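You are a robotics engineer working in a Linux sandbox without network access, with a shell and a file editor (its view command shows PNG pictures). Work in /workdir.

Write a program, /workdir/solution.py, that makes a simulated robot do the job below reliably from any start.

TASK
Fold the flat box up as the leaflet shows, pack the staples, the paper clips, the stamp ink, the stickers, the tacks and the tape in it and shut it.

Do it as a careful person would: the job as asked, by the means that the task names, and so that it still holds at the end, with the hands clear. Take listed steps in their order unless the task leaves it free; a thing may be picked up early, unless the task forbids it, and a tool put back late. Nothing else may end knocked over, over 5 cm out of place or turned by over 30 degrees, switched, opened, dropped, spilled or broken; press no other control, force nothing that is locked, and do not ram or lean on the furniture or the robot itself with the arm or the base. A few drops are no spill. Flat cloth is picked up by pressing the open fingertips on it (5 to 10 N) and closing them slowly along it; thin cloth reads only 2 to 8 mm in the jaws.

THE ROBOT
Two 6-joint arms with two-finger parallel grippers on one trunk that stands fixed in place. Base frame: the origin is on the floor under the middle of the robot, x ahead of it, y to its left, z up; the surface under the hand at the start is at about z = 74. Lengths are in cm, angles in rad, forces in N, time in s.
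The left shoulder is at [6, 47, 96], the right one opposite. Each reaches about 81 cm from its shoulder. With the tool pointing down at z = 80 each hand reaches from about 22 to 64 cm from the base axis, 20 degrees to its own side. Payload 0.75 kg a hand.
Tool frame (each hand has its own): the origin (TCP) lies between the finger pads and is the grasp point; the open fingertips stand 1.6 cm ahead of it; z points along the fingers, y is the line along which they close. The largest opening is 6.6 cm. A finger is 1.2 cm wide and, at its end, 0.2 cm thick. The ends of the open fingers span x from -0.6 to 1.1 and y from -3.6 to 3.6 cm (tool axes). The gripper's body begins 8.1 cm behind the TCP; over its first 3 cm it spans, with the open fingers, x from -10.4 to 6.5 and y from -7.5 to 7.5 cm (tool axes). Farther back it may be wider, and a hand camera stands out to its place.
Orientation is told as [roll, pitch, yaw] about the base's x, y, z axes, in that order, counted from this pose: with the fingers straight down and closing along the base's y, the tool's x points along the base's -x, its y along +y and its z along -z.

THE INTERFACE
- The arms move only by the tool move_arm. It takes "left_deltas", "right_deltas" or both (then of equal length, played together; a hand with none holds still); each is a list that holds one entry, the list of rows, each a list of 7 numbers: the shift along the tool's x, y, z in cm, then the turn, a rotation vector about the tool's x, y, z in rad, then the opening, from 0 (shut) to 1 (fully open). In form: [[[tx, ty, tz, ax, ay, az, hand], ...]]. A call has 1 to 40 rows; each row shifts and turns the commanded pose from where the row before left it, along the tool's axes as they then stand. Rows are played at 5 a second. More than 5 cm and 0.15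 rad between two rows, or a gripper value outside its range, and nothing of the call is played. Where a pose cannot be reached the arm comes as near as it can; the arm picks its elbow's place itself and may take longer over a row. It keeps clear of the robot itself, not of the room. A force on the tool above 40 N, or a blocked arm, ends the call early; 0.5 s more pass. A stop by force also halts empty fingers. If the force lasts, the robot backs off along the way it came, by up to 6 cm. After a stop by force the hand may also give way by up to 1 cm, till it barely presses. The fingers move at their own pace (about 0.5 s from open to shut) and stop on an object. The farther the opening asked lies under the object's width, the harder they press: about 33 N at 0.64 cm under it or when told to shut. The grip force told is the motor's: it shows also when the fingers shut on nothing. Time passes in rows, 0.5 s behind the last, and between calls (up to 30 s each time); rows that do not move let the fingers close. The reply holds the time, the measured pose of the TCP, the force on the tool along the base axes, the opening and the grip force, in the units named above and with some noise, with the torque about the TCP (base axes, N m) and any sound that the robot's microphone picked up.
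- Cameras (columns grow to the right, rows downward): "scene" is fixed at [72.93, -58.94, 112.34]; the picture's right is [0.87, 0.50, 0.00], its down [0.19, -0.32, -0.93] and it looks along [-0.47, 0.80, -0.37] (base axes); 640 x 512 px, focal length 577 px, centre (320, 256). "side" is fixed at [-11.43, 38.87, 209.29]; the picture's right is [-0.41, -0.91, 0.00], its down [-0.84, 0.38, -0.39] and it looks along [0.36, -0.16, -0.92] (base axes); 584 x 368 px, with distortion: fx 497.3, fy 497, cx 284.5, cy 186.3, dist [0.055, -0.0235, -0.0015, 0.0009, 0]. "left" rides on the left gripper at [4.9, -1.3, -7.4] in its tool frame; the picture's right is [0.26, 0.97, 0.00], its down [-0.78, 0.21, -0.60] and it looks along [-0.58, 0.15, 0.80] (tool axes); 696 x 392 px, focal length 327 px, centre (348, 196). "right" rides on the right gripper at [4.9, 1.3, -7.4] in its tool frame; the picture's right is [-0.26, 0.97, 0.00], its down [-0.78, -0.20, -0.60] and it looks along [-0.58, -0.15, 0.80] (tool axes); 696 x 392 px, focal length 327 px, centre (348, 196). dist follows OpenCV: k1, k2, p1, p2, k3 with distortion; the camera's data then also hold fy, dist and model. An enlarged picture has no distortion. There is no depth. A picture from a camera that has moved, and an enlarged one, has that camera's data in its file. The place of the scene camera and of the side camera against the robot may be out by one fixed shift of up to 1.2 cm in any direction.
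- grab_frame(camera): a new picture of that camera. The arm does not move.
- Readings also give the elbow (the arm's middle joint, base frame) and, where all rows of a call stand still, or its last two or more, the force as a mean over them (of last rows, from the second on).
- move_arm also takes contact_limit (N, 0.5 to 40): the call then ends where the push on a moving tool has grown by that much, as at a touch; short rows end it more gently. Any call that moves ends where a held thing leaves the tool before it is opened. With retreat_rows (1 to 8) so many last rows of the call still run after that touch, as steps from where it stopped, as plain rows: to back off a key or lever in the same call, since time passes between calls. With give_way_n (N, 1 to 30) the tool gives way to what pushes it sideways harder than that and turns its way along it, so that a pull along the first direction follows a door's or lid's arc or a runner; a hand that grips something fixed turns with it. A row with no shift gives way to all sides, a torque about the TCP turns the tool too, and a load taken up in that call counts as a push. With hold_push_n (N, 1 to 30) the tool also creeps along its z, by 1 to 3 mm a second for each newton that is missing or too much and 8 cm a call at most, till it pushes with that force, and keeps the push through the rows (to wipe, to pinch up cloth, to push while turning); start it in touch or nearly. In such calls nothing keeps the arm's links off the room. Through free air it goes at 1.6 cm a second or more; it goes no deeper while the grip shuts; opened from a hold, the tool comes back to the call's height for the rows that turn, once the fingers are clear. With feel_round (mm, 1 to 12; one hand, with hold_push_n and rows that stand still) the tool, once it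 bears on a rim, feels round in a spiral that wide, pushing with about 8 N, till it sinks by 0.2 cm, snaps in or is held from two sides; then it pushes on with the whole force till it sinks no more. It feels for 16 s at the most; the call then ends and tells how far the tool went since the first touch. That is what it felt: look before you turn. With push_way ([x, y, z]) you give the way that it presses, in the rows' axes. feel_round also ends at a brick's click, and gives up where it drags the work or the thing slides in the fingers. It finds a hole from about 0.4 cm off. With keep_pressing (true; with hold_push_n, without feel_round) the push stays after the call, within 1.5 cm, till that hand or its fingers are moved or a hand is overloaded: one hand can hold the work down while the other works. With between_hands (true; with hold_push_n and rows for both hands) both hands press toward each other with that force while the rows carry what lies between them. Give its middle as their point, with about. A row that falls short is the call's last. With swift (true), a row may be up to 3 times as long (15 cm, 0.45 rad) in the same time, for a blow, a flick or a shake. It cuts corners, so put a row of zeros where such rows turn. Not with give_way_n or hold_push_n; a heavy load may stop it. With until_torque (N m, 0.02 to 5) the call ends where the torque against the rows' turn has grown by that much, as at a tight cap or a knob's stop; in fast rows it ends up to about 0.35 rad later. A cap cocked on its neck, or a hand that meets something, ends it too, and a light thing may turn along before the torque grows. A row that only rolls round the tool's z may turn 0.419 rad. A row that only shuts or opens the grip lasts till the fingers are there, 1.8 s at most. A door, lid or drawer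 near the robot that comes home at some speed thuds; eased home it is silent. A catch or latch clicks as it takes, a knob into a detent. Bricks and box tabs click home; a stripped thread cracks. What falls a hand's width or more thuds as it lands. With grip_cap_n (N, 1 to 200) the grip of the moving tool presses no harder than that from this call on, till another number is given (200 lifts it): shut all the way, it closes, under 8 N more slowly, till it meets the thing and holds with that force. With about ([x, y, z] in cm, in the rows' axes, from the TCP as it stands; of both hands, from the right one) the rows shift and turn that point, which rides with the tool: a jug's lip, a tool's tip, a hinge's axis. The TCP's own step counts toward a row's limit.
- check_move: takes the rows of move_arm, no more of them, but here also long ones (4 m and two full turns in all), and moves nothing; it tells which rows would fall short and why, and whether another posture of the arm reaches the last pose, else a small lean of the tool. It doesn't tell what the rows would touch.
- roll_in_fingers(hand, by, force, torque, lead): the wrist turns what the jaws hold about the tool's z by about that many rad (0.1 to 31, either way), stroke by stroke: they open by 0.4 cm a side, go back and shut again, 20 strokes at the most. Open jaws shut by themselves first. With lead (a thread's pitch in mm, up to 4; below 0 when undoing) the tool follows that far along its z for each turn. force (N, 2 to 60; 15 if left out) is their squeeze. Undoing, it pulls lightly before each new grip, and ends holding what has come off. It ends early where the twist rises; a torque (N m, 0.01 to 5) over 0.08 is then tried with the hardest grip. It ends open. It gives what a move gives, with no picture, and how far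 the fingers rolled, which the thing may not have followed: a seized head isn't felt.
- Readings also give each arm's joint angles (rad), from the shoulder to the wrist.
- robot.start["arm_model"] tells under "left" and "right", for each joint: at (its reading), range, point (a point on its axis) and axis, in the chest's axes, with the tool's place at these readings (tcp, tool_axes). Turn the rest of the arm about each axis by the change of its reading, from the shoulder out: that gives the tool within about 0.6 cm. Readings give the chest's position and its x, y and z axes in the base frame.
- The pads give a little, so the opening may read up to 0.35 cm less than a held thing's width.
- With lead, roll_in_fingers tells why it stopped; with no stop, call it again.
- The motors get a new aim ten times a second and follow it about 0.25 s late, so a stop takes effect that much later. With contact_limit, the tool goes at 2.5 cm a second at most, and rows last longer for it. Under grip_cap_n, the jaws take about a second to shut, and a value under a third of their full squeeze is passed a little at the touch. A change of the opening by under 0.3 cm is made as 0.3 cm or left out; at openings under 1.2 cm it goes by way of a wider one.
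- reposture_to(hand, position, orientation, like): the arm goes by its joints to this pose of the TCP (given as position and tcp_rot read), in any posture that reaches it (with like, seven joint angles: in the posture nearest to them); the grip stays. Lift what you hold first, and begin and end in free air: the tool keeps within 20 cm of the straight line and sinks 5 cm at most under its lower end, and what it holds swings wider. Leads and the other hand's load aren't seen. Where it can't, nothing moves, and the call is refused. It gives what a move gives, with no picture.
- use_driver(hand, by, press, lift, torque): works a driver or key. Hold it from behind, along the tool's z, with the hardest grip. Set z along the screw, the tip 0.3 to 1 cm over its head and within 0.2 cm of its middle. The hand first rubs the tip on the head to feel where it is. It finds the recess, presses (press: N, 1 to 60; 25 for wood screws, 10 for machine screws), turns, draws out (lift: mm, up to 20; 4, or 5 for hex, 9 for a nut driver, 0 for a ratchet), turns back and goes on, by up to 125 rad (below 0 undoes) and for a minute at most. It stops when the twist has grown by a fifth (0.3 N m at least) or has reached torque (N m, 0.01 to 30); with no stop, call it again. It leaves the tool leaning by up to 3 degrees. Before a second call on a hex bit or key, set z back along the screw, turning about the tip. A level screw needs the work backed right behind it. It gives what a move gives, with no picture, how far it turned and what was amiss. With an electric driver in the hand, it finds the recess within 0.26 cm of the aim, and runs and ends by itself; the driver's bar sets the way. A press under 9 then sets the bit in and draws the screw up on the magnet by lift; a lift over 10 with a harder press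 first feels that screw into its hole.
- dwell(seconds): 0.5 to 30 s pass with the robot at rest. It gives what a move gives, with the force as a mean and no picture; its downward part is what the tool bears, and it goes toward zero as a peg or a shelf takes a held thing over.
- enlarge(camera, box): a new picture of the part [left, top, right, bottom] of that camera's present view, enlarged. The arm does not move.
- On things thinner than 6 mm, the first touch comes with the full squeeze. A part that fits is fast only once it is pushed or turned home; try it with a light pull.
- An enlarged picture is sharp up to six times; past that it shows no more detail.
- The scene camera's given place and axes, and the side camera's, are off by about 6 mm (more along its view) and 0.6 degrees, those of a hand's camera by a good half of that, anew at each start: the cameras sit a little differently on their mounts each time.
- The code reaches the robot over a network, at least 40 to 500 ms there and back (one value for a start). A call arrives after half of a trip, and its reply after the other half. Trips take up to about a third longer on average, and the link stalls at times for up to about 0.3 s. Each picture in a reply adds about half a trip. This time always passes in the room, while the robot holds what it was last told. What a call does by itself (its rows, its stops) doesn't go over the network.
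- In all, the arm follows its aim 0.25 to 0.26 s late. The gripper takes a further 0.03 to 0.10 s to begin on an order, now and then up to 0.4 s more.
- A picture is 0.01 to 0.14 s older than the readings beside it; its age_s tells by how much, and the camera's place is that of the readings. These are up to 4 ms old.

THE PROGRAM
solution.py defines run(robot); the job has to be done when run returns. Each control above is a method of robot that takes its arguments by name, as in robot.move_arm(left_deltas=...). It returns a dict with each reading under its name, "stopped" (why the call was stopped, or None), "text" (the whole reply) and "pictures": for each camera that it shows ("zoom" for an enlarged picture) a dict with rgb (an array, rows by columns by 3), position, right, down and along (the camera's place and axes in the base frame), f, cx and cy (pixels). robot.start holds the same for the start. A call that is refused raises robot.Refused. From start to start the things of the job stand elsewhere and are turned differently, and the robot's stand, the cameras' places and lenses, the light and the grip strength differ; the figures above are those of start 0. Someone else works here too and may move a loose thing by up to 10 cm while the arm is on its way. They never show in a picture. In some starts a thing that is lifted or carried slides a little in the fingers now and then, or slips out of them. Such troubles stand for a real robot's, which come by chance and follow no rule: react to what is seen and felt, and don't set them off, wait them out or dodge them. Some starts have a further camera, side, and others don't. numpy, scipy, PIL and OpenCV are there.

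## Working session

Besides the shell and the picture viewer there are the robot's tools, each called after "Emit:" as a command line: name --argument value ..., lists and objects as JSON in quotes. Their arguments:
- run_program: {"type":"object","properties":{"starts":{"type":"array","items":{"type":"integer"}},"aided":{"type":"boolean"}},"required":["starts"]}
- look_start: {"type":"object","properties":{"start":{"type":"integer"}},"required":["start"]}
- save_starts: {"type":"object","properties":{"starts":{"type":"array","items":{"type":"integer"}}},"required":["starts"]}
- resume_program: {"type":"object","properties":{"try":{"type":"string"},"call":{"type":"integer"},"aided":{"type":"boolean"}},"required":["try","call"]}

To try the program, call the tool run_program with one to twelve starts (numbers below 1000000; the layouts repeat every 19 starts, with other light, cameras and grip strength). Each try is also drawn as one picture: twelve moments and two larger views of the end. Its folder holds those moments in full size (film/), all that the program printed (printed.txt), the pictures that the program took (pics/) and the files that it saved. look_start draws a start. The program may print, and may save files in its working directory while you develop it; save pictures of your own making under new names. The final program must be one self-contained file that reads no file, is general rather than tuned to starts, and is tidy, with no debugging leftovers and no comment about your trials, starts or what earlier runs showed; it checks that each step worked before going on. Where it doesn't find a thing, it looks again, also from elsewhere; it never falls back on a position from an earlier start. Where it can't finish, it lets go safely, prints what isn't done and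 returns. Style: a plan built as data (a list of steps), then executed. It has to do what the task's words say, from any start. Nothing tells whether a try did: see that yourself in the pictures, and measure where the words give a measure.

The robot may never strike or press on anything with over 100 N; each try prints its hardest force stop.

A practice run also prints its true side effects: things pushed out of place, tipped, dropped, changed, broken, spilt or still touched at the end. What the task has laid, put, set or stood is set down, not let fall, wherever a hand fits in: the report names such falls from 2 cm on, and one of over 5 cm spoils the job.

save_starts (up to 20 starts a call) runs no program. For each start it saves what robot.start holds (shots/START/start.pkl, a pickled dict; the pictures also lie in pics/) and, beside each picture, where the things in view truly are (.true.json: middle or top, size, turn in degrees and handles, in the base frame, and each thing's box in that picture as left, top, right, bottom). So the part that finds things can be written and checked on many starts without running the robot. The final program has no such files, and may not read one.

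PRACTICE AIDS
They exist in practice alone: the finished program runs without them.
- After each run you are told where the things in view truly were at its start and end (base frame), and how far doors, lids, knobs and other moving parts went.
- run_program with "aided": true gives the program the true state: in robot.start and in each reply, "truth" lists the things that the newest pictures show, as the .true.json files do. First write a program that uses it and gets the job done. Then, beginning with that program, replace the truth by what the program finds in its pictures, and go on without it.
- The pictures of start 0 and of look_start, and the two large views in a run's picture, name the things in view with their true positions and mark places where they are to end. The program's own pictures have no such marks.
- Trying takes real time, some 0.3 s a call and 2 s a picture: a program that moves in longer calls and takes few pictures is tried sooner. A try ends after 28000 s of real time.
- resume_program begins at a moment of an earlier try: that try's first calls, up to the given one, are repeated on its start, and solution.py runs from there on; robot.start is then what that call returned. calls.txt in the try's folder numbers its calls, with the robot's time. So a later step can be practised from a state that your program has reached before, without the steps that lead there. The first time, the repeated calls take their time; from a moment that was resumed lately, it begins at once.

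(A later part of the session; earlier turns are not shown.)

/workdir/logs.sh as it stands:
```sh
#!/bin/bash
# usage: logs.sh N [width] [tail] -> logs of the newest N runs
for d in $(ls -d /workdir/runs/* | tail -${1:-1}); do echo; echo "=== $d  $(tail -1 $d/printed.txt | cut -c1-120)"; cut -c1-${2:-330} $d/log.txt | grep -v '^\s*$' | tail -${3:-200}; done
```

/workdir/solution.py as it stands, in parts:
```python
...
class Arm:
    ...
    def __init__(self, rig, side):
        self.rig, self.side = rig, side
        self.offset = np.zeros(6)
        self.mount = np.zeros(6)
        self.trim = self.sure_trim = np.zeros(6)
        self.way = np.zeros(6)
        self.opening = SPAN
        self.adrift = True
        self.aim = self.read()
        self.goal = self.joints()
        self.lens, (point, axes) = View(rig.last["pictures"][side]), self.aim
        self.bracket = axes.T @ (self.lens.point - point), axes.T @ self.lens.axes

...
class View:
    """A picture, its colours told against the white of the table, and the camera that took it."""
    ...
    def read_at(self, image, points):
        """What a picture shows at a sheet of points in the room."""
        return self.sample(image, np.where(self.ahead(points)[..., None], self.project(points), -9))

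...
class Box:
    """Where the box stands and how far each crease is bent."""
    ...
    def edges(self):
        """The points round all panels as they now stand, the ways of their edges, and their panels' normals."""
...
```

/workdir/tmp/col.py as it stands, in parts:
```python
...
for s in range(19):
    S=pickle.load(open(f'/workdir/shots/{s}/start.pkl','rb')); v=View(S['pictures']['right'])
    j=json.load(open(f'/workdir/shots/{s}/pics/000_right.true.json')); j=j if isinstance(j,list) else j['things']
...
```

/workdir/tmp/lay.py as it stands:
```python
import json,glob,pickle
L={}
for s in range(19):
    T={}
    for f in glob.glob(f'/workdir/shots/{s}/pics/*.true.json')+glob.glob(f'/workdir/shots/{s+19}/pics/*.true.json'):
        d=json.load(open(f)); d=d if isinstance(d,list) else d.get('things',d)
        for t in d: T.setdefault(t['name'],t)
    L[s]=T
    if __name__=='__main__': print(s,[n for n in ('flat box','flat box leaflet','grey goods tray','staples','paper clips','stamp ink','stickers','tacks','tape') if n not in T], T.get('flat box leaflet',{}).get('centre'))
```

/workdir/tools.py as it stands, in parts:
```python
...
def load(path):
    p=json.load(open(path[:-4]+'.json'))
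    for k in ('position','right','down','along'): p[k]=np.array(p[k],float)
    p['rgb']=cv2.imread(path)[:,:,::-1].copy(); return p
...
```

Emit:
resume_program --try "095_start13" --call 102 --aided true

```text
start 13: the program ran to its end; ended at 278 s after 32 calls; force stops 0; side effects: flat box is still touched; picture: runs/096_start13/film.png
truly, at the start (base frame, cm): flat box middle [52.1, 31.9, 74.1], turned 21.0 degrees; staples middle [60.8, -20.1, 75.3], turned 78.0 degrees; flat box inside top [52.1, 32.1, 74.3], turned 21.0 degrees; paper clips middle [63.2, -11.6, 75.4], turned 71.0 degrees; stamp ink middle [53.3, -18.0, 75.7], turned 77.0 degrees; stickers middle [55.6, -9.5, 75.3], turned 73.0 degrees; tacks middle [45.8, -16.0, 75.4], turned 80.0 degrees; tape middle [48.1, -7.5, 75.3], turned 72.0 degrees; flat box left side middle [40.1, 27.4, 74.1], turned to 0.0 degrees (shut 90.0, open 0.0); flat box left front ear middle [44.2, 16.9, 74.1], turned to -0.0 degrees (shut 90.0, open 0.0); flat box left back ear middle [36.1, 37.9, 74.1], turned to 0.0 degrees (shut 90.0, open 0.0); flat box front wall middle [56.2, 21.4, 74.1], turned to -0.0 degrees (shut 90.0, open 0.0); flat box wall top middle [57.2, 18.6, 74.1], turned to -0.0 degrees (shut 90.0, open 0.0); flat box inner wall middle [58.3, 15.8, 74.1], turned to -0.0 degrees (shut 90.0, open 0.0); flat box back wall middle [48.1, 42.5, 74.1], turned to -0.0 degrees (shut 90.0, open 0.0); flat box left lid wing middle [33.1, 48.7, 74.1], turned to 0.0 degrees (shut 90.0, open 0.0)
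truly, at the end (base frame, cm): flat box middle [43.8, 41.1, 75.9], turned 13.0 degrees; staples middle [60.8, -20.1, 75.3], turned 78.0 degrees; flat box inside top [43.7, 41.3, 76.0], turned 13.0 degrees; paper clips middle [63.2, -11.6, 75.4], turned 71.0 degrees; stamp ink middle [53.3, -18.0, 75.7], turned 77.0 degrees; stickers middle [55.6, -9.5, 75.3], turned 73.0 degrees; tacks middle [45.8, -16.0, 75.4], turned 80.0 degrees; tape middle [48.1, -7.5, 75.3], turned 72.0 degrees; flat box left side middle [31.3, 38.2, 75.1], turned to 0.1 degrees (shut 90.0, open 0.0); flat box left front ear middle [33.8, 27.3, 75.3], turned to 0.1 degrees (shut 90.0, open 0.0); flat box left back ear middle [28.8, 49.2, 75.0], turned to 0.8 degrees (shut 90.0, open 0.0); flat box front wall middle [46.3, 30.1, 76.1], turned to 0.1 degrees (shut 90.0, open 0.0); flat box back wall middle [41.3, 52.1, 75.6], turned to -1.2 degrees (shut 90.0, open 0.0); flat box wall top middle [47.0, 27.1, 76.2], turned to -0.0 degrees (shut 90.0, open 0.0); flat box inner wall middle [47.6, 24.3, 76.2], turned to 0.0 degrees (shut 90.0, open 0.0); flat box right side middle [53.3, 43.3, 79.2], turned to 93.0 degrees (shut 90.0, open 0.0)
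truly, parts that move: flat box left side turns from 90 (shut) to 0 (open) degrees: 0 at the start, -3.4 to 1.2 on the way, 0.1 at the end; flat box left front ear turns from 90 (shut) to 0 (open) degrees: -0 at the start, -0 to 0.1 on the way, 0.1 at the end; flat box left back ear turns from 90 (shut) to 0 (open) degrees: 0 at the start, 0 to 0.8 on the way, 0.8 at the end; flat box front wall turns from 90 (shut) to 0 (open) degrees: -0 at the start, -0 to 0.3 on the way, 0.1 at the end; flat box wall top turns from 90 (shut) to 0 (open) degrees: -0 at the start, -0 to -0 on the way, -0 at the end; flat box inner wall turns from 90 (shut) to 0 (open) degrees: -0 at the start, -0 to -0 on the way, 0 at the end; flat box back wall turns from 90 (shut) to 0 (open) degrees: -0 at the start, -1.2 to 0.5 on the way, -1.2 at the end; flat box left lid wing turns from 90 (shut) to 0 (open) degrees: 0 at the start, 0 to 0 on the way, 0 at the end
```

```bash
cd /workdir && ./logs.sh 1 220 100
```

```text
=== /workdir/runs/096_start13  
free air
down in [-1.32  2.44] F [ 2.  0. -2.] dq [ -2.   1.  -0.  12.   2. -10.] q [ 0.36  0.22  2.44 -0.06  0.44 -0.9 ] |  o=5.8 F=-2 a=0 h=-0.2
0.05 in [-1.39  2.42] F [-1.  0.  1.] dq [ 5.  2. -3.  2.  8.  1.] q [ 0.34  0.23  2.41  0.    0.5  -0.97] |  o=5.8 F=1 a=0 h=-0.2
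0.15 in [-1.29  2.41] F [-2.  1.  0.] dq [ -0.   1.  -1.   7.  -0. -11.] q [ 0.3   0.26  2.35  0.08  0.61 -1.08] |  o=5.8 F=0 a=0 h=-0.2
0.3 in [-1.47  2.36] F [-3. -0.  2.] dq [ 2.  0. -2. -1.  9.  1.] q [ 0.25  0.31  2.25  0.16  0.78 -1.18] |  o=5.8 F=2 a=0 h=-0.2
0.6 in [-1.58  2.38] F [-2.  0.  0.] dq [ 3.  4. -2. -4.  8.  1.] q [ 0.18  0.46  2.05  0.22  1.1  -1.29] |  o=5.8 F=0 a=0 h=-0.2
1 in [-1.71  2.3 ] F [-3.  1.  1.] dq [ 3.  5.  0. -0.  5.  5.] q [ 0.11  0.69  1.77  0.27  1.51 -1.34] |  o=5.8 F=1 a=0 h=-0.2
probe
1.5 in [-1.26  1.66] F [1. 0. 1.] dq [-2.  7. -2.  6. -1. -2.] q [ 0.36  0.26  2.44 -0.06  0.41 -0.89] |  o=5.8 F=1 a=0 h=-0.2
1.0 in [-1.22  1.13] F [ 1. -1.  4.] dq [-2.  7. -5. 11.  2. -7.] q [ 0.36  0.28  2.44 -0.07  0.39 -0.89] |  o=5.8 F=4 a=0 h=-0.2
0.7 in [-1.24  1.08] F [-2.  2. 16.] dq [ -2.  16.  -5.  13.  -7. -11.] q [ 0.36  0.29  2.44 -0.07  0.38 -0.89] |  o=5.8 F=16 a=-2 h=-0.2
0.4 in [-1.28  1.06] F [-5.  2. 26.] dq [ -2.  27.  -6.  14. -16. -12.] q [ 0.36  0.3   2.44 -0.07  0.37 -0.89] |  o=5.8 F=26 a=-3 h=-0.2
0.1 in [-1.34  1.07] F [-7.  3. 37.] dq [ -2.  38.  -6.  16. -26. -14.] q [ 0.36  0.31  2.44 -0.07  0.36 -0.88] |  o=5.8 F=37 a=-3 h=-0.2
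up in [-0.95  1.4 ] F [-0. -0. -2.] dq [ 0. -0. -4. -8. -5. 11.] q [ 0.36  0.26  2.44 -0.06  0.41 -0.89] |  o=5.8 F=-2 a=0 h=-0.1
1.0 in [-1.74  0.96] F [-3.  0.  3.] dq [ 5.  4.  3. -3.  1.  2.] q [ 0.11  0.73  1.76  0.27  1.48 -1.35] |  o=5.8 F=3 a=0 h=-0.1
0.6 in [-1.76  0.94] F [-4. -0. 10.] dq [  5.  11.   6.  -4. -14.  -0.] q [ 0.11  0.74  1.76  0.27  1.47 -1.35] |  o=5.9 F=10 a=0 h=-0.1
0.3 in [-1.82  0.95] F [-4.  1. 16.] dq [  7.  18.   6.  -4. -20.  -0.] q [ 0.11  0.74  1.76  0.27  1.46 -1.35] |  o=5.8 F=16 a=0 h=-0.1
0.0 in [-1.81  0.84] F [-2.  1. 18.] dq [  7.  22.   6.  -4. -25.  -2.] q [ 0.11  0.75  1.76  0.28  1.46 -1.36] |  o=5.8 F=18 a=0 h=-0.1
-0.3 in [-1.8   0.86] F [-4.  2. 25.] dq [  9.  26.   7.  -4. -35.  -3.] q [ 0.11  0.76  1.76  0.28  1.45 -1.36] |  o=5.7 F=25 a=0 h=-0.1
-0.6 in [-1.81  0.83] F [-3.  2. 27.] dq [  9.  32.   6.  -6. -41.  -5.] q [ 0.11  0.77  1.75  0.28  1.45 -1.36] |  o=5.7 F=27 a=0 h=-0.1
hold push
near in [-1.25  1.04] F [-1.  1. 11.] dq [  3.  11.  -4.  -2. -10.   9.] q [ 0.36  0.28  2.44 -0.07  0.38 -0.89] |  o=6.0 F=11 a=-2 h=-0.2
pushed in [-1.26  1.04] F [-2.  1. 13.] dq [  3.  11.  -4.   0. -10.   9.] q [ 0.36  0.28  2.44 -0.07  0.38 -0.89] |  o=6.0 F=13 a=-2 h=-0.2
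t: 267.1
left_position: [32.3, 36.92, 75.96]
left_tcp_rot: [0.089, 0.002, -1.435]
left_contact_force: [-1.7, 0.8, 13.1]
left_mean force: [-1.95, 0.69, 12.92]
left_torque: [-0.07, 0.49, -0.09]
left_opening: 6.01
left_grip_force: 1.2
left_joint angles: [0.4, 0.284, 0.0, 2.428, -0.138, 0.358, -0.909]
left_elbow: [19.01, 41.5, 123.09]
right_position: [30.03, -36.51, 100.02]
right_tcp_rot: [-0.023, -0.033, -0.009]
right_contact_force: [-0.1, -0.7, -0.8]
right_mean force: [-0.07, -0.08, -0.1]
right_torque: [0.0, 0.03, -0.01]
right_opening: 6.6
right_grip_force: 0.1
right_joint angles: [0.438, -0.311, 0.0, 2.096, -0.035, 1.337, 0.454]
right_elbow: [2.82, -48.51, 126.4]
left joints allow a turn about the tool's z of: [2.094, -3.84]
chest position: [-0.0, 0.01, 96.0]
chest axes: [[1.0, 0.0, 0.0002], [0.0, 1.0, 0.0001], [-0.0002, -0.0001, 1.0]]
after in [-1.26  1.04] F [-2.  1. 14.] dq [  3.  11.  -4.   0. -10.   9.] q [ 0.36  0.28  2.44 -0.07  0.38 -0.89] |  o=6.0 F=14 a=-3 h=-0.2
half in [-1.52  0.88] F [-5. -0. 11.] dq [ 3.  3.  2.  1. -4. -2.] q [ 0.2   0.45  2.12  0.21  0.95 -1.27] |  o=5.9 F=11 a=0 h=-0.3
t: 271.8
left_position: [33.36, 38.08, 76.47]
left_tcp_rot: [-0.351, 0.019, -1.415]
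left_contact_force: [-4.8, -0.1, 11.3]
left_torque: [0.13, -0.14, 0.02]
left_opening: 5.88
left_grip_force: 0.1
left_joint angles: [0.236, 0.459, 0.0, 2.098, 0.143, 0.923, -1.283]
left_elbow: [24.09, 42.6, 120.31]
right_position: [30.03, -36.51, 100.02]
right_tcp_rot: [-0.023, -0.033, -0.009]
right_contact_force: [0.6, 0.4, 0.7]
right_torque: [0.01, 0.0, 0.0]
right_opening: 6.6
right_grip_force: 0.1
right_joint a
full in [-1.64  0.84] F [-3.  2. 17.] dq [ 5.  8. -1. -4. -0.  1.] q [ 0.11  0.73  1.76  0.27  1.47 -1.35] |  o=5.8 F=17 a=0 h=-0.3
after in [-1.59  0.83] F [-4.  1. 17.] dq [ 5.  6.  0. -4. -3.  1.] q [ 0.11  0.73  1.76  0.27  1.47 -1.35] |  o=5.8 F=17 a=0 h=-0.3
lifted in [-1.58  2.09] F [ 2.  0. -2.] dq [  5. -14.  -1.  -2.  18.   8.] q [ 0.11  0.67  1.77  0.27  1.52 -1.34] |  o=6.0 F=-2 a=0 h=-0.2
```

View /workdir/runs/096_start13/film.png

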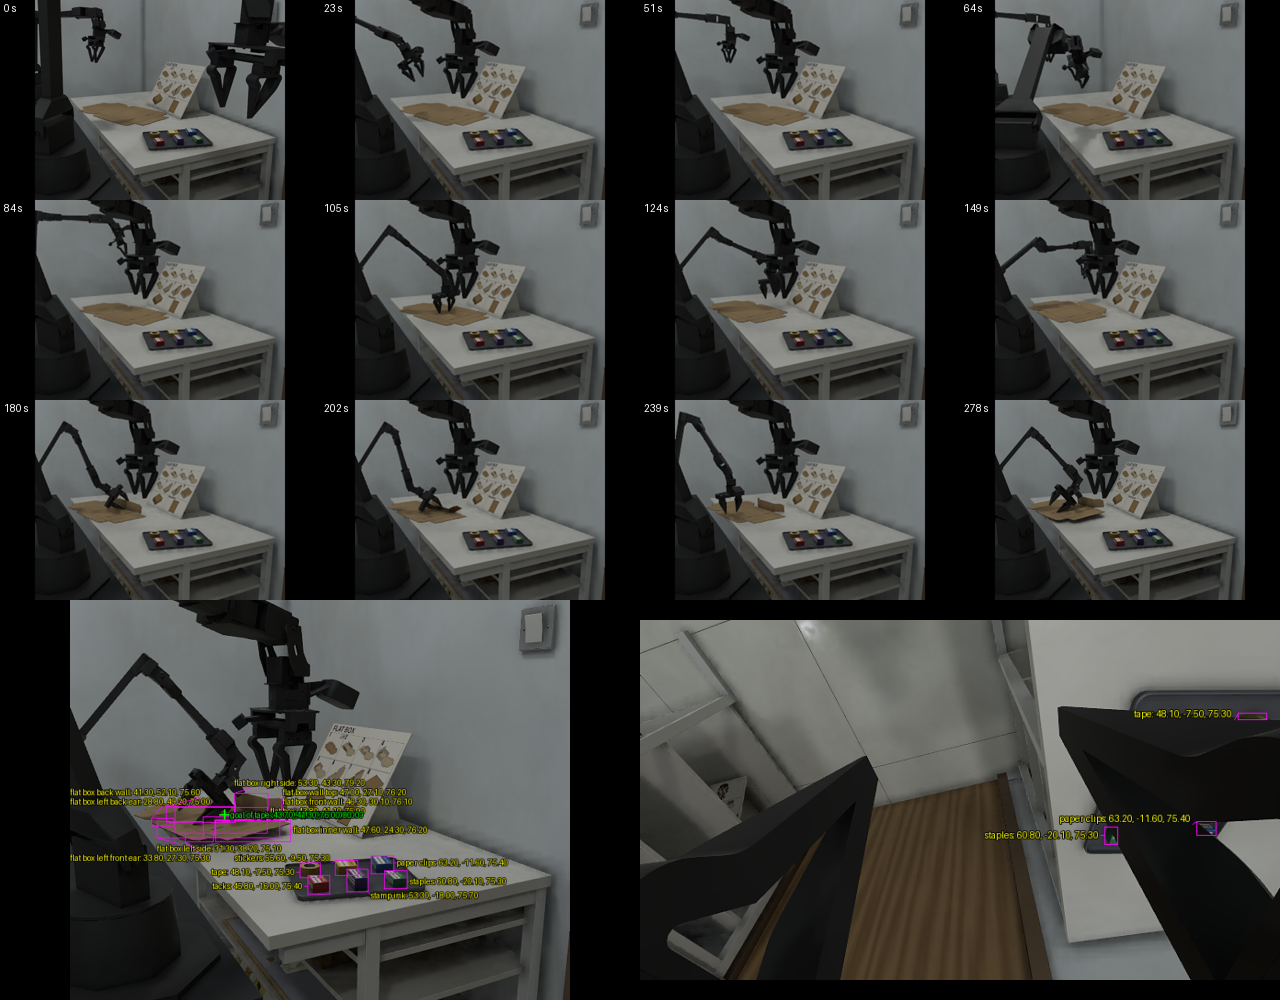

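```bash
cd /workdir && ls runs/096_start13/film runs/096_start13/pics | tail -30; python3 -c "
from PIL import Image; import glob
fs=sorted(glob.glob('runs/096_start13/film/*'))
ims=[Image.open(f) for f in fs[-2:]]; print([i.size for i in ims],fs[-2:])
W=Image.new('RGB',(1280,480))
for k,i in enumerate(ims):
    w,h=i.size; W.paste(i.crop((int(.05*w),int(.35*h),int(.55*w),int(.72*h))).resize((640,480),Image.LANCZOS),(640*k,0))
W.save('tmp/a.png')"
```

```text
runs/096_start13/film:
00_0s.png
01_23s.png
02_51s.png
03_64s.png
04_84s.png
05_105s.png
06_124s.png
07_149s.png
08_180s.png
09_202s.png
10_239s.png
11_278s.png

runs/096_start13/pics:
129_left.json
129_left.png
[(640, 400), (640, 400)] ['runs/096_start13/film/10_239s.png', 'runs/096_start13/film/11_278s.png']
```

View /workdir/tmp/a.png

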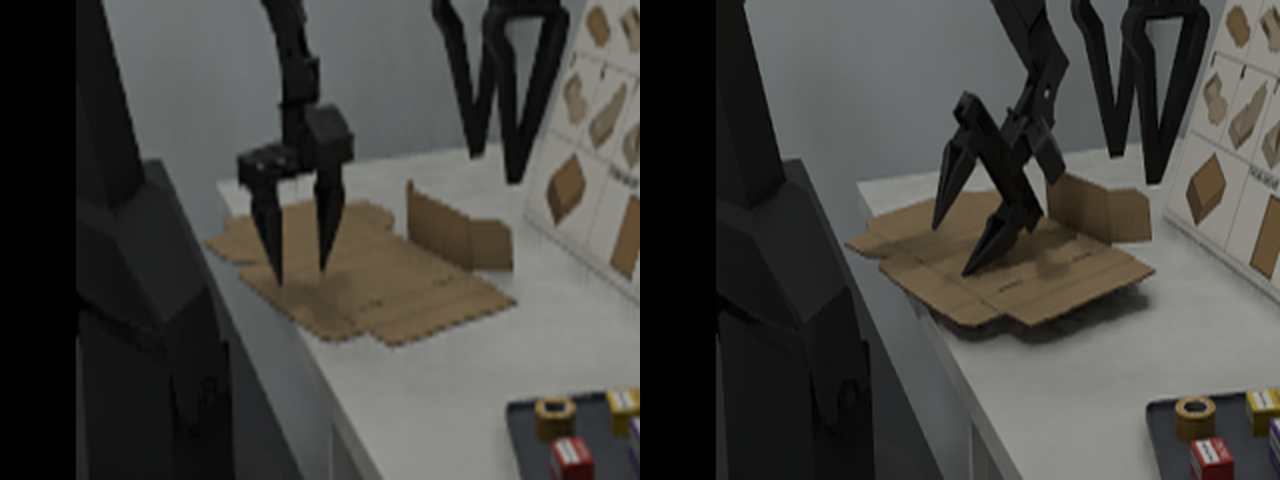

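```bash
cd /workdir && ls shots | tr '\n' ' ' && cat > tmp/edge.py <<'EOF'
import sys; sys.path[:0]=['/workdir','/workdir/tmp']
from solution import *
from lay import L
import pickle
tiles=[]
for s in range(19):
    st=pickle.load(open(f'/workdir/shots/{s}/start.pkl','rb')); v=View(st['pictures']['scene'])
    G=np.dstack(np.meshgrid(np.arange(0,80,0.5),np.arange(-45,85,0.5),[74.],indexing='ij'))
    img=np.clip(v.read_at(v.colour,G)*200,0,255).astype(np.uint8).copy()
    b=L[s]['flat box']; box=Box(*b['centre'][:2],74,b['yaw']); e=box.edges()[0]
    for x in range(0,80,10): img[x*2,::4]=(255,0,0)
    for p in e: 
        i,j=int(p[0]*2),int((p[1]+45)*2)
        if 0<=i<160 and 0<=j<260: img[i,j]=(0,0,255)
    cv2.putText(img,f'{s} {e[:,0].min():.0f}',(2,155),0,0.5,(255,255,0),1)
    tiles.append(img)
tiles.append(tiles[0]*0)
from PIL import Image
Image.fromarray(np.vstack([np.hstack(tiles[i:i+5]) for i in range(0,20,5)])).save('/workdir/tmp/a.png')
EOF
python3 tmp/edge.py
```

```text
0 1 10 11 12 13 14 15 16 17 18 2 3 4 5 6 7 8 9 
```

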